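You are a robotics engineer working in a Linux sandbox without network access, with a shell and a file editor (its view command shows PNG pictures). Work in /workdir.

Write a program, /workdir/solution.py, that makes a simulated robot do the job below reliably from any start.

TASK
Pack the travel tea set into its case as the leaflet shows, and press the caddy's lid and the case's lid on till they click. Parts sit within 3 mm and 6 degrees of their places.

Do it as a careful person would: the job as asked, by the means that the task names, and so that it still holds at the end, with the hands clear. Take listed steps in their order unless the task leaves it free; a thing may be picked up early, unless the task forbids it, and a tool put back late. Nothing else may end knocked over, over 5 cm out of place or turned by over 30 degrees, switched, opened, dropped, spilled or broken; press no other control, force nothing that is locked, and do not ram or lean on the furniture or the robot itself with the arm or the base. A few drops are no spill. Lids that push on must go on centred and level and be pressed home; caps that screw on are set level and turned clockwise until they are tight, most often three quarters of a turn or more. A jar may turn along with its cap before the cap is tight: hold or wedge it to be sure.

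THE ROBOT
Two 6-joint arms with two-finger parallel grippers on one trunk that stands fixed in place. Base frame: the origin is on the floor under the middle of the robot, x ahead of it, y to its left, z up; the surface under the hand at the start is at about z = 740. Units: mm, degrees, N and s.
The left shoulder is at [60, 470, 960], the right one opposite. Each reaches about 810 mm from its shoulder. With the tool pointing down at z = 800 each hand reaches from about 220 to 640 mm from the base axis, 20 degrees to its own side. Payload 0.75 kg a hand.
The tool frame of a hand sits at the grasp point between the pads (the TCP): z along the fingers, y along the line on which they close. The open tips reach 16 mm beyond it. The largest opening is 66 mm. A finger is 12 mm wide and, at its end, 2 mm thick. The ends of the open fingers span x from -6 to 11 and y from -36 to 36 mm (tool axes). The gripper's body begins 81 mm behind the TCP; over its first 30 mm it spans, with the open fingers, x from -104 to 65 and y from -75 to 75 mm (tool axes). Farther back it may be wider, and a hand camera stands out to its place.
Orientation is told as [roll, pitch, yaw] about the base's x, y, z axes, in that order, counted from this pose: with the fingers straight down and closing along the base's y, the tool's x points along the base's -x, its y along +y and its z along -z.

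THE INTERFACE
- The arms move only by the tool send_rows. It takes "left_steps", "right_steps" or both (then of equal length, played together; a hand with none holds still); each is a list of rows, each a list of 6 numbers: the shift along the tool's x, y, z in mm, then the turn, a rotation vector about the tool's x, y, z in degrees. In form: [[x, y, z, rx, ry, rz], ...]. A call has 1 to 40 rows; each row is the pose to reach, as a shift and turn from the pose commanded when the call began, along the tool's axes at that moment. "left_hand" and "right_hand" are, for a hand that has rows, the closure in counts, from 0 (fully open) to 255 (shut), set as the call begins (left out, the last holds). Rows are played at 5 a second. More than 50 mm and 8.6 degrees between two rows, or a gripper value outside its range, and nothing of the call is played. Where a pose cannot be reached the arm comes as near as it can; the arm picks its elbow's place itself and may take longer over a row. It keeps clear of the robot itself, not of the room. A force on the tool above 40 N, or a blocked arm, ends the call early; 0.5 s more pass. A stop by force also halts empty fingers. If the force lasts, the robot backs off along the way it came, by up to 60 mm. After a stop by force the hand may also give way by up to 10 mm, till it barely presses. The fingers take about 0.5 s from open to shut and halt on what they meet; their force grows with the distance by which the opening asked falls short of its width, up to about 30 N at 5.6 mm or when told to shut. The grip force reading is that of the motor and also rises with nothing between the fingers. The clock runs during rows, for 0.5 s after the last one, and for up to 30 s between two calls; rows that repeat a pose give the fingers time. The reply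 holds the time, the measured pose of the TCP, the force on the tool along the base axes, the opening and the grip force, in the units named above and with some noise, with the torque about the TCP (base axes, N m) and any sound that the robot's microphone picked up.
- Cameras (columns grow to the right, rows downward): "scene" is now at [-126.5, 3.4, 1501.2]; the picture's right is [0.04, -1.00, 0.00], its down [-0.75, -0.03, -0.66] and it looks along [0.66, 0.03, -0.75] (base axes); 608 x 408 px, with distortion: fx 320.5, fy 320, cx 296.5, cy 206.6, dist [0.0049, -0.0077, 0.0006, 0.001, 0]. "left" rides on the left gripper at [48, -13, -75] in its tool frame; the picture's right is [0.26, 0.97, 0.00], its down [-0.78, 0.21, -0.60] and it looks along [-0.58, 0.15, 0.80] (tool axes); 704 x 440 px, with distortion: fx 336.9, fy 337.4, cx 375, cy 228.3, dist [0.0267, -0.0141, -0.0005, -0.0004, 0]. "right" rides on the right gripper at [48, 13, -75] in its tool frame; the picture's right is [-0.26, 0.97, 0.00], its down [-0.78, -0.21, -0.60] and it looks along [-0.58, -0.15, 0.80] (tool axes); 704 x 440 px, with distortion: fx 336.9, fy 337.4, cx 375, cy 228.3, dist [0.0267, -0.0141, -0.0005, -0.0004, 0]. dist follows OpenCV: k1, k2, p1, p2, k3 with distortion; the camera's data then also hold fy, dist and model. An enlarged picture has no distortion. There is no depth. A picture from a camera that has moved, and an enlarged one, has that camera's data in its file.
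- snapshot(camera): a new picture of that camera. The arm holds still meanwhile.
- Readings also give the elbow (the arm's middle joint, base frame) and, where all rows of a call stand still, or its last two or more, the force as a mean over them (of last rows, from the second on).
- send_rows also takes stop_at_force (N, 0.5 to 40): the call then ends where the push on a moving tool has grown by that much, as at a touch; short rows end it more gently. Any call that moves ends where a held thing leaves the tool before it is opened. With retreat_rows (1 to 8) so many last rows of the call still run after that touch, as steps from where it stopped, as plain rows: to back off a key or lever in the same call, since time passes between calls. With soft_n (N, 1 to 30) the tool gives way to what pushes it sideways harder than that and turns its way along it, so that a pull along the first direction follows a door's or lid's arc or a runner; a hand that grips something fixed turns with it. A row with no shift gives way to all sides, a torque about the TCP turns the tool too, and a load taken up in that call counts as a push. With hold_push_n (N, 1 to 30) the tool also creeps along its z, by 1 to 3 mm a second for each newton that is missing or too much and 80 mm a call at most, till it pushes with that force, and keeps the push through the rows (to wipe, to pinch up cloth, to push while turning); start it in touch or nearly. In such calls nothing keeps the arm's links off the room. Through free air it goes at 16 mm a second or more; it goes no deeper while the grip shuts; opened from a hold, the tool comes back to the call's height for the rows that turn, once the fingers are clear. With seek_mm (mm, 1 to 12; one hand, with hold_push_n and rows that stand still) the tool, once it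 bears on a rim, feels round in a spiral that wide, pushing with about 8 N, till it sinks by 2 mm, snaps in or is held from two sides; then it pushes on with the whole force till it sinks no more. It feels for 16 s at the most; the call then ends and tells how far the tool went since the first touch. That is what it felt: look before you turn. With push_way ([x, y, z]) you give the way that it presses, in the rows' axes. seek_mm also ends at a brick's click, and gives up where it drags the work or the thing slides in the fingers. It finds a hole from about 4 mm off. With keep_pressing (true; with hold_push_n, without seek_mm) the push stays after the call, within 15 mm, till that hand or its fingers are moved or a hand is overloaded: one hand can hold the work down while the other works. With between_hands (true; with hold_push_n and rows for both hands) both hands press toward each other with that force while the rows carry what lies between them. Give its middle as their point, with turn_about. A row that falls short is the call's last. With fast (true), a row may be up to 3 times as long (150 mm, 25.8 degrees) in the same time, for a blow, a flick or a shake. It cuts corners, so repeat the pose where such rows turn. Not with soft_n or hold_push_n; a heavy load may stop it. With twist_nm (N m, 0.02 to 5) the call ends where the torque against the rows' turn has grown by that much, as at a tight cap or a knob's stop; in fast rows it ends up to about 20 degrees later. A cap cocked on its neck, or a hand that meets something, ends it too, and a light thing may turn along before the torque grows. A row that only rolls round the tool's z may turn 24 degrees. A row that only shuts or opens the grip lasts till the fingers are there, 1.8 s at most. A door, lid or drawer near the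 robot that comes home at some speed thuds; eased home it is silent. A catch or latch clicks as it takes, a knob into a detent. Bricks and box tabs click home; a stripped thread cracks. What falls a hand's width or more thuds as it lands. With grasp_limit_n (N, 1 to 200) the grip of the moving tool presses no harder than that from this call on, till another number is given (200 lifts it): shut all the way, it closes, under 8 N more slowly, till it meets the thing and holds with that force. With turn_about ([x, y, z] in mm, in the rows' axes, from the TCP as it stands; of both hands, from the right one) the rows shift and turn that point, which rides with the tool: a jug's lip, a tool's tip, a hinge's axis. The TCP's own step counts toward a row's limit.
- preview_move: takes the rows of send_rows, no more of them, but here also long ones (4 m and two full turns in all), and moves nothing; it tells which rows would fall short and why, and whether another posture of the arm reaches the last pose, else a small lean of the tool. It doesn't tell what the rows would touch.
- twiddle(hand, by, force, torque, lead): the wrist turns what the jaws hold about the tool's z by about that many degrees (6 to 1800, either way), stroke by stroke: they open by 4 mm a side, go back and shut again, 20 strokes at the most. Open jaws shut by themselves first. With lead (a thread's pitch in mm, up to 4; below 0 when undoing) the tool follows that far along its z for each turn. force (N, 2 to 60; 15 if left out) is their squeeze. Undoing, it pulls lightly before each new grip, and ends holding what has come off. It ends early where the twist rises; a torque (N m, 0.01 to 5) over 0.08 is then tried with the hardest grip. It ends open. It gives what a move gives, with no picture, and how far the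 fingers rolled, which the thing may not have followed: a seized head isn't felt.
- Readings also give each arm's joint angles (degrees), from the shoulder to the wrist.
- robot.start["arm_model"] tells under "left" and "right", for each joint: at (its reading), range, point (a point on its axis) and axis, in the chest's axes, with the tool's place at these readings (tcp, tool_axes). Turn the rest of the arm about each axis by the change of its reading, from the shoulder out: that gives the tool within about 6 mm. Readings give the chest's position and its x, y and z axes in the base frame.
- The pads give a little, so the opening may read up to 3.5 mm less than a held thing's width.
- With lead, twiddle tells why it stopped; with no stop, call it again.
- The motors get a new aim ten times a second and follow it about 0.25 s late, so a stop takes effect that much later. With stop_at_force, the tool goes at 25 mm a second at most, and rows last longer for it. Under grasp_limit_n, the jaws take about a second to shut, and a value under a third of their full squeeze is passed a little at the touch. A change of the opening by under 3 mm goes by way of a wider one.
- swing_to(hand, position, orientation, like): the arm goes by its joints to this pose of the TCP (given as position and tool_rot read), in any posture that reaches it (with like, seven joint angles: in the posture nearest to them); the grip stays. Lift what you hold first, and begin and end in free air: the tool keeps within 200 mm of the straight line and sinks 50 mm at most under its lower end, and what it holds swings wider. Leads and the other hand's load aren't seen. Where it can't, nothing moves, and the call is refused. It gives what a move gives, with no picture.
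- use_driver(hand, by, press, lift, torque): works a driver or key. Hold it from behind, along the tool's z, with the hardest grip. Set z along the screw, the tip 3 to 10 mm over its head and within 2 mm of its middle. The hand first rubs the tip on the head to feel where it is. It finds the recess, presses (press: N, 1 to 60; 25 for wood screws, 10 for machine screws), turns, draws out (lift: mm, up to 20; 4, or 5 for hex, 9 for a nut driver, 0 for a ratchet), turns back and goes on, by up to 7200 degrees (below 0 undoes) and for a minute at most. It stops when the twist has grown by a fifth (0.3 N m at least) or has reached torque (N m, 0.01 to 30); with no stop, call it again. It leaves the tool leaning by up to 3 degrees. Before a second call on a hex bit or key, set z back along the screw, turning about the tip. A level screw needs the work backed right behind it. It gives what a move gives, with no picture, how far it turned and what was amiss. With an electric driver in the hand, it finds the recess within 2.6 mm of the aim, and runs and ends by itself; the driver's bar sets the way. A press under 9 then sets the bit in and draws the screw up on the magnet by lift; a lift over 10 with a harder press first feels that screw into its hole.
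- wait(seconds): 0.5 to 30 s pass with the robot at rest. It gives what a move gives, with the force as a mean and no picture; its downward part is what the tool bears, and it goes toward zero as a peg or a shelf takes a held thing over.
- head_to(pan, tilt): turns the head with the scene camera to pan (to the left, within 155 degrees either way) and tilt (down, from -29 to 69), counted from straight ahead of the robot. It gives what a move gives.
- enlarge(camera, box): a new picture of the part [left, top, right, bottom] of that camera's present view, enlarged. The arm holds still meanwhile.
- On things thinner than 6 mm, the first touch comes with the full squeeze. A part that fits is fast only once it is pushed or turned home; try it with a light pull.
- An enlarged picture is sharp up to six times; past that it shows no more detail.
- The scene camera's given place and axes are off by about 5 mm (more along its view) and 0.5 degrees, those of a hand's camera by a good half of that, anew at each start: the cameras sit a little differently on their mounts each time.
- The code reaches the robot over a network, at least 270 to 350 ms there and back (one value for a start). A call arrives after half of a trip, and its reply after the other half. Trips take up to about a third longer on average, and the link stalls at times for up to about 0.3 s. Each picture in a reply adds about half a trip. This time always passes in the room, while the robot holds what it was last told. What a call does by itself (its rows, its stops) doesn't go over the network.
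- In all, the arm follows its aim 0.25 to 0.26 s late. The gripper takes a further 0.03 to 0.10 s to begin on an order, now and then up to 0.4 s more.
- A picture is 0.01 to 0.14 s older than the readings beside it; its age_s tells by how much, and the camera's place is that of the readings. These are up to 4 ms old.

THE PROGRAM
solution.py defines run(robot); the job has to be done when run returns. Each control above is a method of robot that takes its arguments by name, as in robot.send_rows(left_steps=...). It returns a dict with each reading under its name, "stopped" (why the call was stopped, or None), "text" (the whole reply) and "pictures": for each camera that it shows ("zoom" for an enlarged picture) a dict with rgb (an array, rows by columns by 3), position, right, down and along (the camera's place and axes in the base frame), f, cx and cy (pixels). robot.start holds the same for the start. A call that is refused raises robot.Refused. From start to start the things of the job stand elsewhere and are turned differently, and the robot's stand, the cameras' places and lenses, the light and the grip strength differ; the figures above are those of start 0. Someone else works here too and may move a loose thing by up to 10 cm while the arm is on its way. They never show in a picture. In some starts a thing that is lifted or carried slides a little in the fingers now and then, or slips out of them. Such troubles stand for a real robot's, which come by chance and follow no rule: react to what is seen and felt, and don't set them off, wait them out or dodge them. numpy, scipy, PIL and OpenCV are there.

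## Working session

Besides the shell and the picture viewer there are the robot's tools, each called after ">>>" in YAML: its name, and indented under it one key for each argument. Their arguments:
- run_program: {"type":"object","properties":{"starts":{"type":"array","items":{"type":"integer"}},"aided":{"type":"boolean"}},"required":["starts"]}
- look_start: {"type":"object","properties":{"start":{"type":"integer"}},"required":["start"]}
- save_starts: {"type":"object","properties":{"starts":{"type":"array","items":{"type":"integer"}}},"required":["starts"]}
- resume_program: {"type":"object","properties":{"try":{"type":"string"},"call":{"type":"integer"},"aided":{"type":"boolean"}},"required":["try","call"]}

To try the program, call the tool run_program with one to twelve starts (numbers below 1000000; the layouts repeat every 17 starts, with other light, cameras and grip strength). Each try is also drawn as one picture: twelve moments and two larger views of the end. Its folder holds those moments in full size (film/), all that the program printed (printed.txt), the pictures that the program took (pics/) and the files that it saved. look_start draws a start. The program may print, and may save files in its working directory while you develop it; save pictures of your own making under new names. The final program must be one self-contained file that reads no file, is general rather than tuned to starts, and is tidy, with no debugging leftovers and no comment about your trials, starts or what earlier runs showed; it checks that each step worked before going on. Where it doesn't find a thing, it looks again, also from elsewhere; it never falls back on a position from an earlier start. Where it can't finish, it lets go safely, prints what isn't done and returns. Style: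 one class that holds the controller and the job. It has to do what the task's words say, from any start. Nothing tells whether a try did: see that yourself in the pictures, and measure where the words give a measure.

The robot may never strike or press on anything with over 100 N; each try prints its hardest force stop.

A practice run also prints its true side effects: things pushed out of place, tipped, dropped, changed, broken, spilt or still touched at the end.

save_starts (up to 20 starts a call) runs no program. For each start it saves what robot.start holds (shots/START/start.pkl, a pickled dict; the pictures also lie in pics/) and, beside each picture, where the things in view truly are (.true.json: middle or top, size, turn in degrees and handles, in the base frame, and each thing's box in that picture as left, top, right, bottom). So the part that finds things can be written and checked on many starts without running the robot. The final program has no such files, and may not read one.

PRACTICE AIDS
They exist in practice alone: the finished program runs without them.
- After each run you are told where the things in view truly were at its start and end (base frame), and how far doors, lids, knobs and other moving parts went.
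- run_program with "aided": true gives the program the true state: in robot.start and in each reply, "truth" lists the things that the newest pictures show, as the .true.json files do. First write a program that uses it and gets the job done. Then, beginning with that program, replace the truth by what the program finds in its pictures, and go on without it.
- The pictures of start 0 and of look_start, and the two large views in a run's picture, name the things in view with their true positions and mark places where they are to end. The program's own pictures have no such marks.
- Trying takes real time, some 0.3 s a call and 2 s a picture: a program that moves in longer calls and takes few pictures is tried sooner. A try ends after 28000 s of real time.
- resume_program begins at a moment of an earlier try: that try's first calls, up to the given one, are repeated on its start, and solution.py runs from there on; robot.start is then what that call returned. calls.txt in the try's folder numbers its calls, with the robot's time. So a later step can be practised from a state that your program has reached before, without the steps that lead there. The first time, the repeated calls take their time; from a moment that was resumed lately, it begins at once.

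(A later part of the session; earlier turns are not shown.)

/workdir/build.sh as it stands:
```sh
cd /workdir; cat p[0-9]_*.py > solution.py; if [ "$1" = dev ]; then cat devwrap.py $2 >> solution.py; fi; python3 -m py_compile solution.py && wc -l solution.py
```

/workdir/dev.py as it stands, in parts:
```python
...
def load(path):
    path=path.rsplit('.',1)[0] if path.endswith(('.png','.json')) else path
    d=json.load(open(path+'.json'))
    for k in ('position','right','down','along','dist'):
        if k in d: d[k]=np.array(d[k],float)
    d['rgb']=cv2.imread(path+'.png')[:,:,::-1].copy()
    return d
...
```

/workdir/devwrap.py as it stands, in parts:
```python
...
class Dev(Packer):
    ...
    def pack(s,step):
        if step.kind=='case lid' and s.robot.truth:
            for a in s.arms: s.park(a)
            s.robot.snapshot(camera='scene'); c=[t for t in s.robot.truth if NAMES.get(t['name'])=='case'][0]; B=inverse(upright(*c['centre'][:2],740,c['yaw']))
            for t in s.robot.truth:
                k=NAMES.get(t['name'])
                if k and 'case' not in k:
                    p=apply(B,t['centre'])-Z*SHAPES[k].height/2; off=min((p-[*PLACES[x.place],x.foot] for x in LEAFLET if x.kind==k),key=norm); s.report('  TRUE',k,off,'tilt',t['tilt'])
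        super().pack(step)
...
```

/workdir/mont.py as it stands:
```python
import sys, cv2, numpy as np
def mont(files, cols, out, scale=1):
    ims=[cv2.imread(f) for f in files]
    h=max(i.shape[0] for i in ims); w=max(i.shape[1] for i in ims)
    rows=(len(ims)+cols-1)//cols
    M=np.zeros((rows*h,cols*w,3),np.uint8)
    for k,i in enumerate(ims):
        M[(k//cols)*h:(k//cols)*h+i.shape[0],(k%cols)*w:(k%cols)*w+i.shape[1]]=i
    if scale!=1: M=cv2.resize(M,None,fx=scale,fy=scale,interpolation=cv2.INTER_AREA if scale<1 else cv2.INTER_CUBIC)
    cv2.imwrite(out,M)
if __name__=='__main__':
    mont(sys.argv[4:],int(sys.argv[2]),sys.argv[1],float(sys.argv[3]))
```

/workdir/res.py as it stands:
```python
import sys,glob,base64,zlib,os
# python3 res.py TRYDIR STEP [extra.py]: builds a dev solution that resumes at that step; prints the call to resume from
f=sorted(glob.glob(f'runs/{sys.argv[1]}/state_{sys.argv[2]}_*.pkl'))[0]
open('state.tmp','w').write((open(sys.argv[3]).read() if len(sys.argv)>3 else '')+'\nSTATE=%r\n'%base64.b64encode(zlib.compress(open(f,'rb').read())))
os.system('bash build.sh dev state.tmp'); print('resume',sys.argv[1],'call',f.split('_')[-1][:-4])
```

>>> run_program:
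  starts: [17,18,25,20]
  aided: true

```text
start 17: the program ran to its end; ended at 1011 s after 645 calls; force stops 0; side effects: none; picture: runs/018_start17/film.png
truly, at the start (base frame, mm): fitted travel case middle [525.0, -20.0, 759.0], turned -90.0 degrees; glass pitcher middle [370.0, -205.0, 767.0], turned -94.0 degrees; travel teapot middle [378.0, -345.0, 763.0], turned -100.0 degrees; china strainer middle [418.0, -506.0, 755.0], turned -179.0 degrees; travel teapot lid middle [352.0, -73.0, 754.0], turned -162.0 degrees; travel cup middle [652.0, 153.0, 755.0], turned 75.0 degrees; travel cup middle [426.0, 393.0, 755.0], turned -159.0 degrees; travel cup middle [524.0, 281.0, 755.0], turned -41.0 degrees; travel cup middle [372.0, 109.0, 755.0], turned -96.0 degrees; travel cup middle [316.0, 384.0, 755.0], turned -176.0 degrees; travel cup middle [522.0, 387.0, 755.0], turned 65.0 degrees; pocket caddy middle [323.0, 227.0, 769.0], turned -166.0 degrees; clay persimmon middle [375.0, 42.0, 755.0], turned 166.0 degrees; bamboo leaf scoop middle [296.0, -252.0, 748.0], turned -100.0 degrees; pocket caddy lid middle [441.0, 250.0, 748.0], turned -180.0 degrees; travel case lid middle [582.0, -300.0, 786.0], turned 158.0 degrees
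truly, at the end (base frame, mm): fitted travel case middle [362.0, 10.0, 759.0], turned -89.0 degrees; glass pitcher middle [382.0, 71.0, 775.0], turned -49.0 degrees; travel teapot middle [381.0, 71.0, 790.0], turned -36.0 degrees; travel teapot lid middle [381.0, 70.0, 816.0], turned -162.0 degrees; travel cup middle [392.0, -3.0, 789.0], turned 156.0 degrees; travel cup middle [393.0, -63.0, 789.0], turned 18.0 degrees; pocket caddy middle [332.0, -63.0, 777.0], turned -151.0 degrees; clay persimmon middle [330.0, -7.0, 779.0], turned -177.0 degrees; bamboo leaf scoop middle [319.0, 64.0, 779.0], turned -89.0 degrees; pocket caddy lid middle [332.0, -63.0, 806.0], turned -177.0 degrees; travel case lid middle [602.0, -273.0, 786.0], turned 168.0 degrees; red tea bar middle [405.0, 695.0, 752.0], turned -3.0 degrees; blue tea bar middle [482.0, 695.0, 752.0], turned 3.0 degrees
[329] setback: the fingers did not get down round the cup
[558] setback: the case is not where it was
[612] setback: the case is not where it was
[615] setback: the case lid slipped out of the fingers
[616] setback: stopped in row 1 (right hand): the held thing left the tool; the commanded pose is now the measured one
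[643] setback: the case lid slipped out of the fingers
[643] giving up (the case lid slipped out of the fingers); not done: case lid

start 18: the program ran to its end; ended at 984 s after 632 calls; force stops 0; side effects: none; picture: runs/018_start18/film.png
truly, at the start (base frame, mm): fitted travel case middle [564.0, 94.0, 759.0], turned 97.0 degrees; glass pitcher middle [362.0, -51.0, 767.0], turned -109.0 degrees; travel teapot middle [377.0, -201.0, 763.0], turned -103.0 degrees; china strainer middle [351.0, -326.0, 755.0], turned 16.0 degrees; travel teapot lid middle [396.0, 48.0, 754.0], turned 180.0 degrees; travel cup middle [482.0, 263.0, 755.0], turned -90.0 degrees; travel cup middle [570.0, 329.0, 755.0], turned -120.0 degrees; travel cup middle [619.0, 483.0, 755.0], turned 176.0 degrees; travel cup middle [437.0, 522.0, 755.0], turned -106.0 degrees; travel cup middle [474.0, 392.0, 755.0], turned 26.0 degrees; travel cup middle [531.0, 522.0, 755.0], turned -86.0 degrees; pocket caddy middle [398.0, 285.0, 769.0], turned -114.0 degrees; clay persimmon middle [328.0, 487.0, 755.0], turned -77.0 degrees; bamboo leaf scoop middle [377.0, 170.0, 748.0], turned -35.0 degrees; pocket caddy lid middle [325.0, 276.0, 748.0], turned 90.0 degrees; travel case lid middle [582.0, -196.0, 786.0], turned 45.0 degrees
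truly, at the end (base frame, mm): fitted travel case middle [363.0, 13.0, 759.0], turned 90.0 degrees; glass pitcher middle [343.0, -48.0, 775.0], turned -100.0 degrees; travel teapot middle [343.0, -48.0, 790.0], turned -88.0 degrees; travel teapot lid middle [343.0, -48.0, 816.0], turned 165.0 degrees; travel cup middle [330.0, 24.0, 769.0], turned -134.0 degrees; travel cup middle [330.0, 83.0, 769.0], turned -165.0 degrees; travel cup middle [330.0, 22.0, 789.0], turned 112.0 degrees; travel cup middle [328.0, 83.0, 779.0], turned -165.0 degrees; travel cup middle [330.0, 23.0, 779.0], turned -19.0 degrees; travel cup middle [328.0, 83.0, 789.0], turned -147.0 degrees; pocket caddy middle [392.0, 86.0, 777.0], turned -98.0 degrees; clay persimmon middle [395.0, 29.0, 782.0], turned -168.0 degrees; bamboo leaf scoop middle [406.0, -43.0, 779.0], turned -90.0 degrees; pocket caddy lid middle [392.0, 86.0, 806.0], turned 92.0 degrees; travel case lid middle [524.0, -211.0, 786.0], turned 46.0 degrees
[504] setback: the case is not where it was
[540] setback: the case is not where it was
[574] setback: the case is not where it was
[594] setback: the case lid is not where it was
[622] setback: the case is not where it was
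[622] giving up (the case is not where it was); not done: case lid

start 25: the program ran to its end; ended at 1004 s after 613 calls; force stops 0; side effects: none; picture: runs/018_start25/film.png
truly, at the start (base frame, mm): fitted travel case middle [459.0, 83.0, 759.0], turned 87.0 degrees; glass pitcher middle [372.0, -157.0, 767.0], turned 40.0 degrees; travel teapot middle [430.0, -357.0, 763.0], turned -104.0 degrees; china strainer middle [303.0, -277.0, 755.0], turned 105.0 degrees; travel teapot lid middle [275.0, 62.0, 754.0], turned 168.0 degrees; travel cup middle [591.0, 487.0, 755.0], turned -14.0 degrees; travel cup middle [375.0, 560.0, 755.0], turned 22.0 degrees; travel cup middle [508.0, 248.0, 755.0], turned 9.0 degrees; travel cup middle [281.0, -30.0, 755.0], turned 85.0 degrees; travel cup middle [472.0, 338.0, 755.0], turned 26.0 degrees; travel cup middle [300.0, 365.0, 755.0], turned 97.0 degrees; pocket caddy middle [378.0, 409.0, 769.0], turned 94.0 degrees; clay persimmon middle [385.0, 303.0, 755.0], turned -46.0 degrees; bamboo leaf scoop middle [353.0, 237.0, 748.0], turned 168.0 degrees; pocket caddy lid middle [551.0, 574.0, 748.0], turned -68.0 degrees; travel case lid middle [585.0, -195.0, 786.0], turned -12.0 degrees
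truly, at the end (base frame, mm): fitted travel case middle [369.0, 9.0, 759.0], turned 90.0 degrees; glass pitcher middle [351.0, -53.0, 775.0], turned 56.0 degrees; travel teapot middle [350.0, -52.0, 790.0], turned -60.0 degrees; travel teapot lid middle [350.0, -53.0, 816.0], turned 168.0 degrees; travel cup middle [337.0, 17.0, 789.0], turned -75.0 degrees; travel cup middle [337.0, 80.0, 789.0], turned -54.0 degrees; travel cup middle [337.0, 19.0, 769.0], turned -36.0 degrees; travel cup middle [337.0, 18.0, 779.0], turned 85.0 degrees; travel cup middle [337.0, 79.0, 769.0], turned -20.0 degrees; travel cup middle [337.0, 80.0, 779.0], turned 51.0 degrees; pocket caddy middle [399.0, 80.0, 777.0], turned 93.0 degrees; clay persimmon middle [401.0, 26.0, 779.0], turned -104.0 degrees; bamboo leaf scoop middle [412.0, -48.0, 779.0], turned 90.0 degrees; pocket caddy lid middle [399.0, 80.0, 806.0], turned -112.0 degrees; travel case lid middle [597.0, -192.0, 786.0], turned -13.0 degrees
[470] setback: the case is not where it was
[501] setback: the case is not where it was
[532] setback: the case is not where it was
[567] setback: the case is not where it was
[603] setback: the case is not where it was
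[603] giving up (the case is not where it was); not done: case lid

start 20: the program ran to its end; ended at 1116 s after 719 calls; force stops 0; side effects: none; picture: runs/018_start20/film.png
truly, at the start (base frame, mm): fitted travel case middle [531.0, -22.0, 759.0], turned -91.0 degrees; glass pitcher middle [494.0, -202.0, 767.0], turned 108.0 degrees; travel teapot middle [397.0, -309.0, 763.0], turned -10.0 degrees; china strainer middle [529.0, -476.0, 755.0], turned -154.0 degrees; travel teapot lid middle [369.0, -106.0, 754.0], turned 60.0 degrees; travel cup middle [490.0, 289.0, 755.0], turned -83.0 degrees; travel cup middle [587.0, 396.0, 755.0], turned -10.0 degrees; travel cup middle [495.0, 186.0, 755.0], turned -158.0 degrees; travel cup middle [362.0, 194.0, 755.0], turned -158.0 degrees; travel cup middle [498.0, 473.0, 755.0], turned -157.0 degrees; travel cup middle [493.0, 392.0, 755.0], turned 95.0 degrees; pocket caddy middle [615.0, 287.0, 769.0], turned 88.0 degrees; clay persimmon middle [598.0, 193.0, 755.0], turned -99.0 degrees; bamboo leaf scoop middle [386.0, 313.0, 748.0], turned -50.0 degrees; pocket caddy lid middle [393.0, 85.0, 748.0], turned 103.0 degrees; travel case lid middle [649.0, -278.0, 786.0], turned -95.0 degrees
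truly, at the end (base frame, mm): fitted travel case middle [363.0, 14.0, 759.0], turned -89.0 degrees; glass pitcher middle [382.0, 76.0, 775.0], turned -160.0 degrees; travel teapot middle [382.0, 77.0, 790.0], turned -3.0 degrees; travel teapot lid middle [383.0, 76.0, 816.0], turned 75.0 degrees; travel cup middle [395.0, 5.0, 779.0], turned -127.0 degrees; travel cup middle [396.0, 5.0, 789.0], turned -70.0 degrees; travel cup middle [396.0, 4.0, 769.0], turned -172.0 degrees; travel cup middle [397.0, -55.0, 789.0], turned 137.0 degrees; travel cup middle [396.0, -56.0, 779.0], turned 35.0 degrees; pocket caddy middle [334.0, -59.0, 777.0], turned 79.0 degrees; clay persimmon middle [332.0, -2.0, 779.0], turned -115.0 degrees; bamboo leaf scoop middle [320.0, 70.0, 779.0], turned -89.0 degrees; pocket caddy lid middle [334.0, -59.0, 806.0], turned 127.0 degrees; travel case lid middle [453.0, -256.0, 786.0], turned -95.0 degrees; red tea bar middle [405.0, 695.0, 752.0], turned -3.0 degrees; blue tea bar middle [482.0, 695.0, 752.0], turned 3.0 degrees
[74] setback: the fingers did not get down round the case
[141] setback: the fingers did not get down round the teapot
[545] setback: the case is not where it was
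[604] setback: the case is not where it was
[637] setback: the case is not where it was
[683] setback: the case is not to be seen
[719] setback: the case is not to be seen
[719] giving up (the case is not to be seen); not done: case lid
```

```bash
cd /workdir; for s in 17 18 25 20; do echo == $s; grep -E "TRUE|press|HEARD" runs/018_start$s/log.txt | cut -c1-120 ; done; ls runs/018_start17/*.pkl | tr '\n' ' '
```

```text
== 17
[479 748s]   HEARD snap
[479 748s]   press 8 [-0.  -0.3 -0.5  0.1  0.   0.1] [0.8, 0.9, 13.9]
[541 844s]   TRUE pitcher [ 0.4  0.6 -0.5] tilt 0
[541 844s]   TRUE teapot [ 0.3 -0.4 -0. ] tilt 0
[541 844s]   TRUE strainer [ 1.3 -1.5 -0. ] tilt 0
[541 844s]   TRUE teapot lid [ 1.3 -0.5 -0. ] tilt 0
[541 844s]   TRUE cup [ 1.5 -2.2 -0.2] tilt 0
[541 844s]   TRUE cup [ 1.5 -3.2  0.1] tilt 0
[541 844s]   TRUE cup [ 0.6 -1.3 -0.5] tilt 0
[541 844s]   TRUE cup [ 1.6 -1.2 -0.5] tilt 0
[541 844s]   TRUE cup [ 1.5 -2.3 -0.2] tilt 0
[541 844s]   TRUE cup [ 1.5 -3.3  0.1] tilt 0
[541 844s]   TRUE caddy [ 0.5 -1.3  0.2] tilt 0
[541 844s]   TRUE persimmon [ 0.4 -0.3 -0. ] tilt 0
[541 844s]   TRUE scoop [ 1.3 -0.1 -0.5] tilt 0
[541 844s]   TRUE caddy lid [ 0.5 -1.3 -1. ] tilt 0
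[596 936s]   TRUE pitcher [ 0.4  0.6 -0.5] tilt 0
[596 936s]   TRUE teapot [ 0.3 -0.4 -0. ] tilt 0
[596 936s]   TRUE teapot lid [ 1.3 -0.5 -0. ] tilt 0
[596 936s]   TRUE cup [ 1.5 -2.2 -0.2] tilt 0
[596 936s]   TRUE cup [ 1.5 -3.2  0.1] tilt 0
[596 936s]   TRUE cup [ 0.6 -1.3 -0.5] tilt 0
[596 936s]   TRUE cup [ 1.6 -1.2 -0.5] tilt 0
[596 936s]   TRUE cup [ 1.5 -2.3 -0.2] tilt 0
[596 936s]   TRUE cup [ 1.5 -3.3  0.1] tilt 0
[596 936s]   TRUE caddy [ 0.5 -1.3  0.2] tilt 0
[596 936s]   TRUE persimmon [ 0.4 -0.3 -0. ] tilt 0
[596 936s]   TRUE scoop [ 1.3 -0.1 -0.5] tilt 0
[596 936s]   TRUE caddy lid [ 0.5 -1.3 -1. ] tilt 0
[626 976s]   TRUE pitcher [ 0.4  0.6 -0.5] tilt 0
[626 976s]   TRUE teapot [ 0.3 -0.4 -0. ] tilt 0
[626 976s]   TRUE teapot lid [ 1.3 -0.5 -0. ] tilt 0
[626 976s]   TRUE cup [ 1.5 -3.2  0.1] tilt 0
[626 976s]   TRUE cup [ 1.5 -3.3  0.1] tilt 0
[626 976s]   TRUE caddy [ 0.5 -1.3  0.2] tilt 0
[626 976s]   TRUE persimmon [ 0.4 -0.3 -0. ] tilt 0
[626 976s]   TRUE scoop [ 1.3 -0.1 -0.5] tilt 0
[626 976s]   TRUE caddy lid [ 0.5 -1.3 -1. ] tilt 0
== 18
[423 674s]   HEARD snap
[423 674s]   press 8 [ 0.2  0.7 -1.2  0.  -0.   0.2] [1.4, -0.4, 14.1]
[486 778s]   TRUE pitcher [ 0.  -0.5 -0.5] tilt 0
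[486 778s]   TRUE teapot [ 0.  -0.5  0. ] tilt 0
[486 778s]   TRUE strainer [ 0.  -0.5  0. ] tilt 0
[486 778s]   TRUE teapot lid [ 0.  -0.5  0. ] tilt 0
[486 778s]   TRUE cup [-1.   0.  -0.5] tilt 0
[486 778s]   TRUE cup [-2.   0.  -0.5] tilt 0
[486 778s]   TRUE cup [-3.   0.   0.1] tilt 0
[486 778s]   TRUE cup [-2.   2.  -0.2] tilt 0
[486 778s]   TRUE cup [-2.   0.  -0.2] tilt 0
[486 778s]   TRUE cup [-2.   2.   0.1] tilt 0
[486 778s]   TRUE caddy [1.  1.  0.2] tilt 0
[486 778s]   TRUE persimmon [0. 0. 3.] tilt 21
[486 778s]   TRUE scoop [ 0.  -1.  -0.5] tilt 0
[486 778s]   TRUE caddy lid [ 1.  1. -1.] tilt 0
[522 823s]   TRUE pitcher [ 0.  -0.5 -0.5] tilt 0
[522 823s]   TRUE teapot [ 0.  -0.5  0. ] tilt 0
[522 823s]   TRUE teapot lid [ 0.  -0.5  0. ] tilt 0
[522 823s]   TRUE cup [-1.   0.  -0.5] tilt 0
[522 823s]   TRUE cup [-2.   0.  -0.5] tilt 0
[522 823s]   TRUE cup [-3.   0.   0.1] tilt 0
[522 823s]   TRUE cup [-2.   2.  -0.2] tilt 0
[522 823s]   TRUE cup [-2.   0.  -0.2] tilt 0
[522 823s]   TRUE cup [-2.   2.   0.1] tilt 0
[522 823s]   TRUE caddy [1.  1.  0.2] tilt 0
[522 823s]   TRUE persimmon [0. 0. 3.] tilt 21
[522 823s]   TRUE scoop [ 0.  -1.  -0.5] tilt 0
[522 823s]   TRUE caddy lid [ 1.  1. -1.] tilt 0
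[558 874s]   TRUE pitcher [ 0.  -0.5 -0.5] tilt 0
[558 874s]   TRUE teapot [ 0.  -0.5  0. ] tilt 0
[558 874s]   TRUE teapot lid [ 0.  -0.5  0. ] tilt 0
[558 874s]   TRUE cup [-1.   0.  -0.5] tilt 0
[558 874s]   TRUE cup [-2.   0.  -0.5] tilt 0
[558 874s]   TRUE cup [-3.   0.   0.1] tilt 0
[558 874s]   TRUE cup [-2.   2.  -0.2] tilt 0
[558 874s]   TRUE cup [-2.   0.  -0.2] tilt 0
[558 874s]   TRUE cup [-2.   2.   0.1] tilt 0
[558 874s]   TRUE caddy [1.  1.  0.2] tilt 0
[558 874s]   TRUE persimmon [0. 0. 3.] tilt 21
[558 874s]   TRUE scoop [ 0.  -1.  -0.5] tilt 0
[558 874s]   TRUE caddy lid [ 1.  1. -1.] tilt 0
[592 922s]   TRUE pitcher [ 0.  -0.5 -0.5] tilt 0
[592 922s]   TRUE teapot [ 0.  -0.5  0. ] tilt 0
[592 922s]   TRUE teapot lid [ 0.  -0.5  0. ] tilt 0
[592 922s]   TRUE cup [-1.   0.  -0.5] tilt 0
[592 922s]   TRUE cup [-2.   0.  -0.5] tilt 0
[592 922s]   TRUE cup [-3.   0.   0.1] tilt 0
[592 922s]   TRUE cup [-2.   2.  -0.2] tilt 0
[592 922s]   TRUE cup [-2.   0.  -0.2] tilt 0
[592 922s]   TRUE cup [-2.   2.   0.1] tilt 0
[592 922s]   TRUE caddy [1.  1.  0.2] tilt 0
[592 922s]   TRUE persimmon [0. 0. 3.] tilt 21
[592 922s]   TRUE scoop [ 0.  -1.  -0.5] tilt 0
[592 922s]   TRUE caddy lid [ 1.  1. -1.] tilt 0
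[604 935s]   TRUE pitcher [ 0.  -0.5 -0.5] tilt 0
[604 935s]   TRUE teapot [ 0.  -0.5  0. ] tilt 0
[604 935s]   TRUE teapot lid [ 0.  -0.5  0. ] tilt 0
[604 935s]   TRUE cup [-1.   0.  -0.5] tilt 0
[604 935s]   TRUE cup [-2.   0.  -0.5] tilt 0
[604 935s]   TRUE cup [-3.   0.   0.1] tilt 0
[604 935s]   TRUE cup [-2.   2.  -0.2] tilt 0
[604 935s]   TRUE cup [-2.   0.  -0.2] tilt 0
[604 935s]   TRUE cup [-2.   2.   0.1] tilt 0
[604 935s]   TRUE caddy [1.  1.  0.2] tilt 0
[604 935s]   TRUE persimmon [0. 0. 3.] tilt 21
[604 935s]   TRUE scoop [ 0.  -1.  -0.5] tilt 0
[604 935s]   TRUE caddy lid [ 1.  1. -1.] tilt 0
== 25
[402 661s]   HEARD snap
[402 661s]   press 8 [-0.6  0.7 -0.8 -0.1 -0.2 -0.2] [-1.1, 0.8, 11.3]
[456 749s]   TRUE pitcher [-1.  -2.5 -0.5] tilt 0
[456 749s]   TRUE teapot [ 0.  -1.5  0. ] tilt 0
[456 749s]   TRUE strainer [ 0.  -1.5  0. ] tilt 0
[456 749s]   TRUE teapot lid [-1.  -1.5  0. ] tilt 0
[456 749s]   TRUE cup [-4.  -1.   0.1] tilt 0
[456 749s]   TRUE cup [-1.  -1.   0.1] tilt 0
[456 749s]   TRUE cup [-2.  -1.  -0.5] tilt 0
[456 749s]   TRUE cup [-3.  -1.  -0.2] tilt 0
[456 749s]   TRUE cup [-2.  -1.  -0.5] tilt 0
[456 749s]   TRUE cup [-1.  -1.  -0.2] tilt 0
[456 749s]   TRUE caddy [-1.   0.   0.2] tilt 0
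[456 749s]   TRUE persimmon [1. 0. 0.] tilt 0
[456 749s]   TRUE scoop [-1.  -1.  -0.5] tilt 0
[456 749s]   TRUE caddy lid [-1.  0. -1.] tilt 0
[488 795s]   TRUE pitcher [-1.  -2.5 -0.5] tilt 0
[488 795s]   TRUE teapot [ 0.  -1.5  0. ] tilt 0
[488 795s]   TRUE teapot lid [-1.  -1.5  0. ] tilt 0
[488 795s]   TRUE cup [-4.  -1.   0.1] tilt 0
[488 795s]   TRUE cup [-1.  -1.   0.1] tilt 0
[488 795s]   TRUE cup [-2.  -1.  -0.5] tilt 0
[488 795s]   TRUE cup [-3.  -1.  -0.2] tilt 0
[488 795s]   TRUE cup [-2.  -1.  -0.5] tilt 0
[488 795s]   TRUE cup [-1.  -1.  -0.2] tilt 0
[488 795s]   TRUE caddy [-1.   0.   0.2] tilt 0
[488 795s]   TRUE persimmon [1. 0. 0.] tilt 0
[488 795s]   TRUE scoop [-1.  -1.  -0.5] tilt 0
[488 795s]   TRUE caddy lid [-1.  0. -1.] tilt 0
[519 844s]   TRUE pitcher [-1.  -2.5 -0.5] tilt 0
[519 844s]   TRUE teapot [ 0.  -1.5  0. ] tilt 0
[519 844s]   TRUE teapot lid [-1.  -1.5  0. ] tilt 0
[519 844s]   TRUE cup [-4.  -1.   0.1] tilt 0
[519 844s]   TRUE cup [-1.  -1.   0.1] tilt 0
[519 844s]   TRUE cup [-2.  -1.  -0.5] tilt 0
[519 844s]   TRUE cup [-3.  -1.  -0.2] tilt 0
[519 844s]   TRUE cup [-2.  -1.  -0.5] tilt 0
[519 844s]   TRUE cup [-1.  -1.  -0.2] tilt 0
[519 844s]   TRUE caddy [-1.   0.   0.2] tilt 0
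[519 844s]   TRUE persimmon [1. 0. 0.] tilt 0
[519 844s]   TRUE scoop [-1.  -1.  -0.5] tilt 0
[519 844s]   TRUE caddy lid [-1.  0. -1.] tilt 0
[550 893s]   TRUE pitcher [-1.  -2.5 -0.5] tilt 0
[550 893s]   TRUE teapot [ 0.  -1.5  0. ] tilt 0
[550 893s]   TRUE teapot lid [-1.  -1.5  0. ] tilt 0
[550 893s]   TRUE cup [-4.  -1.   0.1] tilt 0
[550 893s]   TRUE cup [-1.  -1.   0.1] tilt 0
[550 893s]   TRUE cup [-2.  -1.  -0.5] tilt 0
[550 893s]   TRUE cup [-3.  -1.  -0.2] tilt 0
[550 893s]   TRUE cup [-2.  -1.  -0.5] tilt 0
[550 893s]   TRUE cup [-1.  -1.  -0.2] tilt 0
[550 893s]   TRUE caddy [-1.   0.   0.2] tilt 0
[550 893s]   TRUE persimmon [1. 0. 0.] tilt 0
[550 893s]   TRUE scoop [-1.  -1.  -0.5] tilt 0
[550 893s]   TRUE caddy lid [-1.  0. -1.] tilt 0
[585 947s]   TRUE pitcher [-1.  -2.5 -0.5] tilt 0
[585 947s]   TRUE teapot [ 0.  -1.5  0. ] tilt 0
[585 947s]   TRUE teapot lid [-1.  -1.5  0. ] tilt 0
[585 947s]   TRUE cup [-4.  -1.   0.1] tilt 0
[585 947s]   TRUE cup [-1.  -1.   0.1] tilt 0
[585 947s]   TRUE cup [-2.  -1.  -0.5] tilt 0
[585 947s]   TRUE cup [-3.  -1.  -0.2] tilt 0
[585 947s]   TRUE cup [-2.  -1.  -0.5] tilt 0
[585 947s]   TRUE cup [-1.  -1.  -0.2] tilt 0
[585 947s]   TRUE caddy [-1.   0.   0.2] tilt 0
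[585 947s]   TRUE persimmon [1. 0. 0.] tilt 0
[585 947s]   TRUE scoop [-1.  -1.  -0.5] tilt 0
[585 947s]   TRUE caddy lid [-1.  0. -1.] tilt 0
== 20
[469 728s]   HEARD snap
[469 728s]   press 8 [ 0.3 -0.7 -1.6  0.1 -0.5  0.1] [-0.3, -0.1, 14.4]
[527 817s]   TRUE pitcher [-0.7 -0.4 -0.5] tilt 0
[527 817s]   TRUE teapot [-1.7 -0.4 -0. ] tilt 0
[527 817s]   TRUE strainer [-0.7 -0.4 -0. ] tilt 0
[527 817s]   TRUE teapot lid [-0.6  0.6 -0. ] tilt 0
[527 817s]   TRUE cup [-2.4 -1.2 -0.2] tilt 0
[527 817s]   TRUE cup [-2.4 -0.2  0.1] tilt 0
[527 817s]   TRUE cup [-0.4 -0.2 -0.5] tilt 0
[527 817s]   TRUE cup [-1.4 -0.2 -0.5] tilt 0
[527 817s]   TRUE cup [-2.4 -0.2  0.1] tilt 0
[527 817s]   TRUE cup [-1.4 -1.2 -0.2] tilt 0
[527 817s]   TRUE caddy [ 0.5 -0.3  0.2] tilt 0
[527 817s]   TRUE persimmon [-0.5  0.7 -0. ] tilt 0
[527 817s]   TRUE scoop [-0.7 -0.  -0.5] tilt 0
[527 817s]   TRUE caddy lid [ 0.5 -0.3 -1. ] tilt 0
[563 864s]   TRUE pitcher [-0.7 -0.4 -0.5] tilt 0
[563 864s]   TRUE teapot [-1.7 -0.4 -0. ] tilt 0
[563 864s]   TRUE strainer [-0.7 -0.4 -0. ] tilt 0
[563 864s]   TRUE teapot lid [-0.6  0.6 -0. ] tilt 0
[563 864s]   TRUE cup [-2.4 -1.2 -0.2] tilt 0
[563 864s]   TRUE cup [-2.4 -0.2  0.1] tilt 0
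[563 864s]   TRUE cup [-0.4 -0.2 -0.5] tilt 0
[563 864s]   TRUE cup [-1.4 -0.2 -0.5] tilt 0
[563 864s]   TRUE cup [-2.4 -0.2  0.1] tilt 0
[563 864s]   TRUE cup [-1.4 -1.2 -0.2] tilt 0
[563 864s]   TRUE caddy [ 0.5 -0.3  0.2] tilt 0
[563 864s]   TRUE persimmon [-0.5  0.7 -0. ] tilt 0
[563 864s]   TRUE scoop [-0.7 -0.  -0.5] tilt 0
[563 864s]   TRUE caddy lid [ 0.5 -0.3 -1. ] tilt 0
[622 944s]   TRUE pitcher [-0.7 -0.4 -0.5] tilt 0
[622 944s]   TRUE teapot [-1.7 -0.4 -0. ] tilt 0
[622 944s]   TRUE strainer [-0.7 -0.4 -0. ] tilt 0
[622 944s]   TRUE teapot lid [-0.6  0.6 -0. ] tilt 0
[622 944s]   TRUE cup [-2.4 -1.2 -0.2] tilt 0
[622 944s]   TRUE cup [-2.4 -0.2  0.1] tilt 0
[622 944s]   TRUE cup [-0.4 -0.2 -0.5] tilt 0
[622 944s]   TRUE cup [-1.4 -0.2 -0.5] tilt 0
[622 944s]   TRUE cup [-2.4 -0.2  0.1] tilt 0
[622 944s]   TRUE cup [-1.4 -1.2 -0.2] tilt 0
[622 944s]   TRUE caddy [ 0.5 -0.3  0.2] tilt 0
[622 944s]   TRUE persimmon [-0.5  0.7 -0. ] tilt 0
[622 944s]   TRUE scoop [-0.7 -0.  -0.5] tilt 0
[622 944s]   TRUE caddy lid [ 0.5 -0.3 -1. ] tilt 0
[683 1051s]   TRUE pitcher [-0.7 -0.4 -0.5] tilt 0
[683 1051s]   TRUE teapot [-1.7 -0.4 -0. ] tilt 0
[683 1051s]   TRUE teapot lid [-0.6  0.6 -0. ] tilt 0
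[683 1051s]   TRUE cup [-2.4 -1.2 -0.2] tilt 0
[683 1051s]   TRUE cup [-2.4 -0.2  0.1] tilt 0
[683 1051s]   TRUE cup [-1.4 -0.2 -0.5] tilt 0
[683 1051s]   TRUE cup [-2.4 -0.2  0.1] tilt 0
[683 1051s]   TRUE cup [-1.4 -1.2 -0.2] tilt 0
[683 1051s]   TRUE caddy [ 0.5 -0.3  0.2] tilt 0
[683 1051s]   TRUE persimmon [-0.5  0.7 -0. ] tilt 0
[683 1051s]   TRUE scoop [-0.7 -0.  -0.5] tilt 0
[683 1051s]   TRUE caddy lid [ 0.5 -0.3 -1. ] tilt 0
[719 1116s]   TRUE pitcher [-0.7 -0.4 -0.5] tilt 0
[719 1116s]   TRUE teapot [-1.7 -0.4 -0. ] tilt 0
[719 1116s]   TRUE teapot lid [-0.6  0.6 -0. ] tilt 0
[719 1116s]   TRUE cup [-2.4 -1.2 -0.2] tilt 0
[719 1116s]   TRUE cup [-2.4 -0.2  0.1] tilt 0
[719 1116s]   TRUE cup [-1.4 -0.2 -0.5] tilt 0
[719 1116s]   TRUE cup [-2.4 -0.2  0.1] tilt 0
[719 1116s]   TRUE cup [-1.4 -1.2 -0.2] tilt 0
[719 1116s]   TRUE caddy [ 0.5 -0.3  0.2] tilt 0
[719 1116s]   TRUE persimmon [-0.5  0.7 -0. ] tilt 0
[719 1116s]   TRUE scoop [-0.7 -0.  -0.5] tilt 0
[719 1116s]   TRUE caddy lid [ 0.5 -0.3 -1. ] tilt 0
runs/018_start17/calls.pkl runs/018_start17/log.pkl runs/018_start17/state_0_20.pkl runs/018_start17/state_10_421.pkl runs/018_start17/state_11_444.pkl runs/018_start17/state_12_480.pkl runs/018_start17/state_13_506.pkl runs/018_start17/state_14_538.pkl runs/018_start17/state_1_134.pkl runs/018_start17/state_2_160.pkl runs/018_start17/state_3_189.pkl runs/018_start17/state_4_211.pkl runs/018_start17/state_5_241.pkl runs/018_start17/state_6_271.pkl runs/018_start17/state_7_318.pkl runs/018_start17/state_8_367.pkl runs/018_start17/state_9_393.pkl 
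```

```bash
cd /workdir && awk '/TRUE/{f=1} f&&!/TRUE/' runs/018_start17/log.txt | cut -c1-180
```

```text
[541 844s]   grasp case lid [ 582. -301.] right lean 0 cost 2
[543 847s]     see case lid 0.66/223 [ 0.1 -0.6 -0.5] t0/0
[545 850s]     see case lid 0.65/204 [ 0.3 -0.4 -0.7] t0/0
[554 863s]    width 17.2
[556 865s]     see case lid 0.61/147 [-0.4 -0.5 -1. ] t1/1
[558 871s]     see case none
[558 871s] setback: the case is not where it was
[560 876s]     see case lid 0.61/147 [-0. -1.1 -0.6] t0/1
[566 885s]     see case lid 0.67/220 [-0.2 -0.6 -0.7] t0/0
[575 890s]     identify 1 lost ['case'] case lid 0.71/292 [-0.2 -0.5 -0.6] t0/0
[577 897s]     identify 0 lost ['case'] 
[579 900s]     identify 0 lost ['case'] 
[581 905s]     identify 0 lost ['case'] 
[583 910s]     identify 0 lost ['case'] 
[585 914s]     identify 0 lost ['case'] 
[587 918s]     identify 0 lost ['case'] 
[591 926s]     identify 1 lost ['case'] case lid 0.68/285 [-0.3 -0.4 -0.6] t0/0
[593 930s]     identify 1 lost [] case 0.67/74 [ 0.8 -0.  0.2] t0/0
[596 936s]   grasp case lid [ 585. -301.] right lean 0 cost 2
[598 940s]     see case lid 0.67/224 [-0.4 -0.3 -0.7] t0/0
[600 942s]     see case lid 0.65/204 [-0.3 -0. -0.8] t0/0
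[608 955s]    width 17.5
[610 956s]     see case lid 0.63/148 [-0.1 -0.7 -1.4] t1/1
[612 962s]     see case none
[612 962s] setback: the case is not where it was
[614 968s]     see case lid 0.63/148 [-0.3 -0.6 -1. ] t0/1
[615 970s] setback: the case lid slipped out of the fingers
[616 971s]   STOPPED stopped in row 1 (right hand): the held thing left the tool; the commanded pose is now the measured one
[616 971s] setback: stopped in row 1 (right hand): the held thing left the tool; the commanded pose is now the measured one
[625 976s]     identify 2 lost [] case 0.64/226 [0.3 0.1 0.6] t0/0 | case lid 0.70/292 [-1.4 -0.6 -0. ] t0/0
[626 976s]   grasp case lid [ 595. -291.] right lean 0 cost 2
[628 984s]     see case lid 0.67/230 [-1. -0.4 -0.2] t0/0
[630 986s]     see case lid 0.65/205 [-1.3 -0.4 -0.4] t0/0
[640 1002s]    width 17.4
[642 1003s]     see case lid 0.63/154 [-1.1 -0.3 -1.1] t0/0
[643 1006s]   STOPPED stopped in row 8 (right hand): the held thing left the tool; the commanded pose is now the measured one
[643 1006s] setback: the case lid slipped out of the fingers
[643 1006s] giving up (the case lid slipped out of the fingers); not done: case lid
[645 1010s]   end
```

View /workdir/runs/018_start17/film.png

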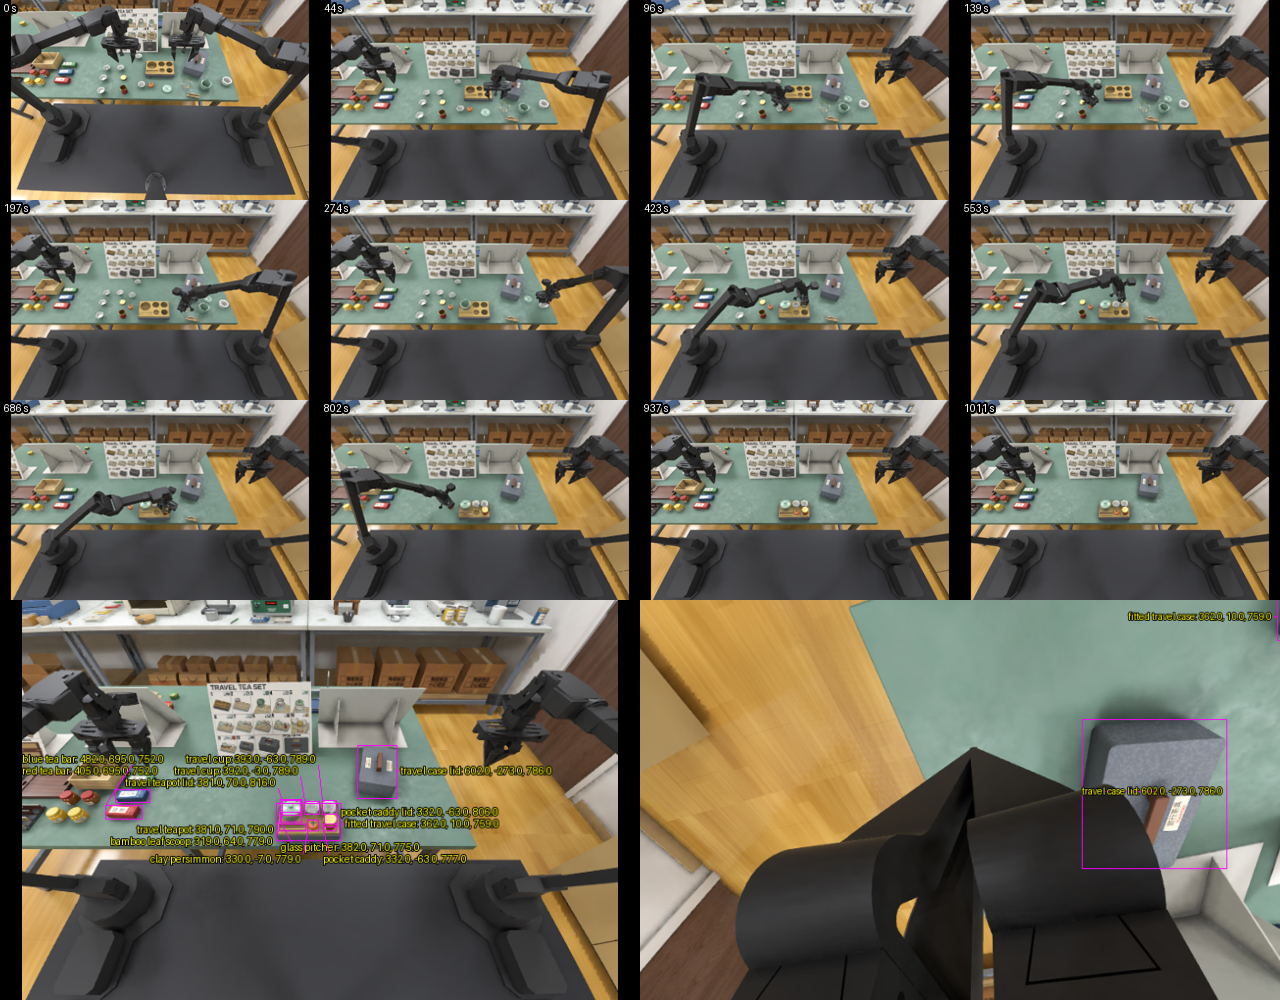

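```bash
cd /workdir && sed -i "s/if step.kind=='case lid' and s.robot.truth:/if step.kind=='case lid' and s.robot.truth and not hasattr(s,'told'):\n            s.told=1; out=[]/; s/s.report('  TRUE',k,off,'tilt',t\['tilt'\])/out.append(f\"{k} {off[0]:.0f},{off[1]:.0f},{off[2]:.0f}\"+(f\" TILT{t['tilt']}\" if t['tilt']>2 else ''))\n            s.report('  TRUE',' | '.join(out))/" devwrap.py && bash build.sh dev && python3 - <<'E'
import pickle,numpy as np
np.set_printoptions(suppress=True,linewidth=200,precision=1)
C=pickle.load(open('runs/018_start17/calls.pkl','rb'))
for n,name,k,r,a in C:
    if n in list(range(552,563))+list(range(606,617))+list(range(640,644)) and name=='send_rows':
        print(n,len(k.get('right_steps',[])),k.get('right_hand'),r['right_position'],r['right_tool_rot'],r['right_gripper_width'],r['right_gripper_force'],r['right_wrist_force'])
print([ (t['name'],{k:v for k,v in t.items() if k!='name'}) for t in C[-5][3]['truth'] if 'case lid' in t['name']])
E
grep -E "persimmon" runs/018_start18/log.txt | cut -c1-160 | sed -n 1,12p; grep -A14 "grasp persimmon" runs/018_start18/log.txt | grep -E "lower|seated|width"
```

```text
1487 solution.py
552 4 None [585.5, -301.4, 833.1] [-2.0, -0.5, -20.7] 43.9 0.1 [-8.9, -3.1, -0.7]
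553 3 None [586.5, -301.2, 835.1] [-1.8, -0.8, -20.8] 43.9 0.1 [-1.2, 0.3, -2.2]
554 2 255 [586.5, -301.0, 835.2] [-1.8, -0.8, -20.8] 17.2 32.9 [11.9, 3.6, 0.2]
555 5 None [589.1, -300.3, 870.0] [-1.3, -1.5, -20.9] 17.2 32.9 [6.2, 2.5, -2.7]
557 23 None [364.4, -116.4, 946.9] [-2.1, 0.9, 91.6] 17.2 33.2 [4.7, 7.2, -0.7]
559 22 None [588.8, -300.5, 860.8] [-1.5, -1.3, -20.7] 17.2 33.1 [-4.4, -2.1, -2.4]
561 4 None [586.9, -301.2, 842.9] [-1.5, -1.2, -20.7] 17.2 32.9 [-10.1, -3.7, -3.6]
562 4 None [588.3, -300.7, 837.6] [-1.4, -1.3, -20.7] 17.2 33.2 [-4.2, -0.3, -1.4]
606 3 None [588.6, -302.3, 832.1] [-2.0, -0.7, -20.5] 44.1 0.0 [12.9, 4.8, -0.4]
607 3 None [589.1, -301.4, 836.9] [-1.6, -0.8, -20.5] 44.1 0.1 [13.5, 4.4, -0.6]
608 2 255 [588.9, -301.5, 836.8] [-1.7, -0.9, -20.5] 17.5 33.0 [12.4, 3.1, 0.3]
609 5 None [589.6, -301.3, 867.6] [-1.2, -1.6, -20.7] 17.5 32.7 [1.4, 0.7, -3.9]
611 22 None [364.6, -117.5, 944.8] [-1.9, 0.8, 91.8] 17.5 32.7 [-1.4, -2.1, -5.5]
613 22 None [592.3, -302.0, 863.1] [-1.4, -1.5, -20.5] 17.5 32.3 [-8.7, -3.0, -3.7]
615 4 None [593.2, -301.5, 848.0] [-1.2, -1.6, -20.5] 0.0 24.7 [-2.8, 0.2, 0.0]
616 13 None [592.9, -301.6, 848.1] [-1.3, -1.5, -20.5] 0.0 25.7 [0.6, 0.0, 0.6]
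640 2 255 [600.1, -291.1, 835.4] [-1.6, -1.0, -22.5] 17.4 33.0 [0.7, 0.3, 0.6]
641 5 None [600.7, -291.2, 863.9] [-1.3, -1.4, -22.6] 17.4 32.7 [2.8, 0.4, -3.9]
643 22 None [555.9, -258.0, 943.3] [-1.2, -2.6, -1.2] 0.0 26.0 [-12.9, -5.6, -2.5]
[('travel case lid', {'centre': [597.0, -290.0, 814.0], 'size': [220.0, 140.0, 92.0], 'yaw': 157.0, 'tilt': 0, 'foot_top_z': [767.0, 861.0]})]
[452 721s]   grasp persimmon [334. 485.] left lean 0 cost 135
[454 727s]     see persimmon 0.77/72 [ 5.9 -1.7 0. ] t0/0
[456 729s]     see persimmon 0.72/72 [ 5.6 -1.6 0. ] t0/0
[468 747s]     see persimmon 0.63/59 [ 5.2 -1.9 1.2] t1/0
[470 753s]     see case 0.64/97 [ 1.3 -3.5 0.1] t0/0 | persimmon 0.52/59 [ 1.2 -4.  0.8] t1/1
[472 755s]     see case 0.69/100 [ 1.4 -3.6 0.2] t0/0 | persimmon 0.42/61 [ 1.8 -3.1 -0.7] t1/31
[483 772s]     see case 0.69/144 [ 1.6 -3.2 0.3] t0/0 | persimmon 0.66/50 [ 1.6 -3.4 -0.8] t0/21
[483 772s] packed: persimmon
[486 778s]   TRUE persimmon [0. 0. 3.] tilt 21
[522 823s]   TRUE persimmon [0. 0. 3.] tilt 21
[558 874s]   TRUE persimmon [0. 0. 3.] tilt 21
[592 922s]   TRUE persimmon [0. 0. 3.] tilt 21
[466 745s]    width 36.0
[479 766s]   lower 6.5 [-0.1 -0.4  0.7  0.2  0.1 -0.1]
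[483 772s]   seated [   0.1   -0.1    1.8    0.5    0.6 -180. ] 0.3716630673365338
```

```bash
cd /workdir && cat lib.py | head -40; python3 - <<'E'
import pickle,numpy as np
np.set_printoptions(suppress=True,linewidth=200,precision=1)
for s in (17,18):
  L=pickle.load(open(f'runs/018_start{s}/log.pkl','rb'))
  for l in L:
    if l['kind']=='case lid' and l['fit'] is not None and l['fit'][2,3]<190: print(s,l['n'],l['fit'][:3,3],l['fit'][:3,2]*57)
E
ls runs/018_start18/pics | grep -E "^(469|471|473|484|503|505)" ; python3 mont.py v/a.png 2 1 runs/018_start18/pics/471_left.png runs/018_start18/pics/473_left.png runs/018_start18/pics/484_left.png runs/018_start18/pics/505_right.png
```

```text
import glob,pickle,json,time
exec(''.join(open(f).read() for f in sorted(glob.glob('/workdir/p[0-9]_*.py'))))
np.set_printoptions(suppress=True,linewidth=170,precision=2)
NAMES={'fitted travel case':'case','glass pitcher':'pitcher','travel teapot':'teapot','china strainer':'strainer','travel teapot lid':'teapot lid','travel cup':'cup','pocket caddy':'caddy','clay persimmon':'persimmon','bamboo leaf scoop':'scoop','pocket caddy lid':'caddy lid','travel case lid':'case lid'}
def tpose(t): return upright(t['centre'][0],t['centre'][1],t['foot_top_z'][0],t['yaw'])
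def draw(P,items,scale=2,crop=None,pad=25):
    im=cv2.resize(P.rgb[:,:,::-1],None,fx=scale,fy=scale,interpolation=cv2.INTER_CUBIC); allp=[]
    for shape,frame,col in items:
        e=P.visible_edges(shape,frame)
        if len(e)==0: continue
        px=P.trace(e,frame)[0]; allp.append(px)
        for u,v in px: cv2.circle(im,(int(((u+.5)*scale-.5)*8),int(((v+.5)*scale-.5)*8)),9,col,-1,cv2.LINE_AA,3)
    if crop and allp:
        p=np.vstack(allp); lo=np.maximum(p.min(0)-pad,0)*scale; hi=(p.max(0)+pad)*scale
        im=im[int(lo[1]):int(hi[1]),int(lo[0]):int(hi[0])]; k=crop/max(im.shape[:2]); im=cv2.resize(im,None,fx=k,fy=k,interpolation=cv2.INTER_AREA if k<1 else cv2.INTER_CUBIC)
    return im
def grid(ims,cols,out):
    h=max(i.shape[0] for i in ims); w=max(i.shape[1] for i in ims); M=np.zeros(((len(ims)+cols-1)//cols*h,cols*w,3),np.uint8)
    for k,i in enumerate(ims): M[k//cols*h:k//cols*h+i.shape[0],k%cols*w:k%cols*w+i.shape[1]]=i
    cv2.imwrite(out,M)
def survey_log(n):
    return pickle.load(open(glob.glob(f'/workdir/runs/01[56]_start{n}/log.pkl')[0],'rb'))
17 545 [ -1.1 -77.  189. ] [  0.   33.8 -45.9]
17 556 [ -1.7 -64.5 170.3] [ -0.   33.9 -45.9]
17 560 [ -1.7 -64.5 170.3] [ -0.   33.9 -45.8]
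17 600 [ -2.3 -78.3 189.9] [  0.2  34.  -45.7]
17 610 [ -1.8 -65.2 171.7] [  0.1  33.9 -45.8]
17 614 [ -1.8 -65.2 171.8] [  0.1  33.9 -45.8]
17 642 [ -2.1 -64.9 170.1] [  0.2  34.  -45.8]
18 490 [ -1.6 -86.2 185.1] [  1.2  37.8 -42.7]
18 502 [ -1.8 -65.8 162.8] [  1.   37.6 -42.8]
18 506 [ -1.9 -66.  162.7] [  1.   37.7 -42.8]
18 526 [ -2.5 -83.6 181.7] [  1.1  37.6 -42.8]
18 538 [ -1.9 -69.8 164.9] [  0.8  37.8 -42.7]
18 542 [ -2.1 -69.9 164.9] [  0.9  37.8 -42.6]
18 562 [ -2.3 -81.5 178.8] [  1.   37.6 -42.8]
18 572 [ -2.4 -69.6 162.9] [  1.   37.9 -42.6]
18 576 [ -2.5 -69.7 162.9] [  1.   37.9 -42.5]
18 608 [ -0.6 -74.5 187.7] [ -0.4  33.8 -45.9]
18 620 [ -0.3 -64.3 167.6] [ -0.4  34.3 -45.6]
18 624 [ -0.4 -64.4 167.6] [ -0.4  34.2 -45.6]
473_left.json
473_left.png
503_left.json
503_left.png
505_left.json
505_left.png[ WARN:0@0.008] global loadsave.cpp:275 findDecoder imread_('runs/018_start18/pics/471_left.png'): can't open/read file: check file path/integrity
[ WARN:0@0.027] global loadsave.cpp:275 findDecoder imread_('runs/018_start18/pics/484_left.png'): can't open/read file: check file path/integrity
[ WARN:0@0.027] global loadsave.cpp:275 findDecoder imread_('runs/018_start18/pics/505_right.png'): can't open/read file: check file path/integrity
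Traceback (most recent call last):
  File "/workdir/mont.py", line 12, in <module>
    mont(sys.argv[4:],int(sys.argv[2]),sys.argv[1],float(sys.argv[3]))
    ~~~~^^^^^^^^^^^^^^^^^^^^^^^^^^^^^^^^^^^^^^^^^^^^^^^^^^^^^^^^^^^^^^
  File "/workdir/mont.py", line 4, in mont
    h=max(i.shape[0] for i in ims); w=max(i.shape[1] for i in ims)
  File "/workdir/mont.py", line 4, in <genexpr>
    h=max(i.shape[0] for i in ims); w=max(i.shape[1] for i in ims)
          ^^^^^^^
AttributeError: 'NoneType' object has no attribute 'shape'
```

View /workdir/v/a.png

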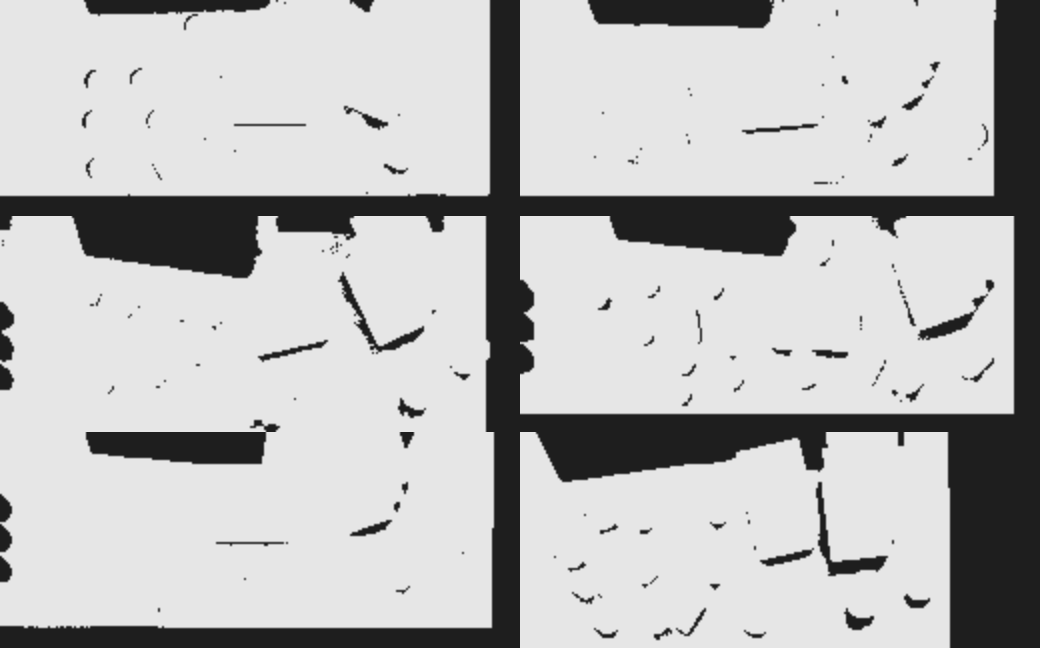

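```bash
cd /workdir && ls runs/018_start18/pics | grep png | awk -F_ '$1>455 && $1<510' | tr '\n' ' '; ls runs/018_start18/pics | grep -c png; grep -c snapshot runs/018_start18/calls.txt
```

```text
460_left.png 462_left.png 473_left.png 475_left.png 486_left.png 488_left.png 490_left.png 500_left.png 503_left.png 505_left.png 175
142
```

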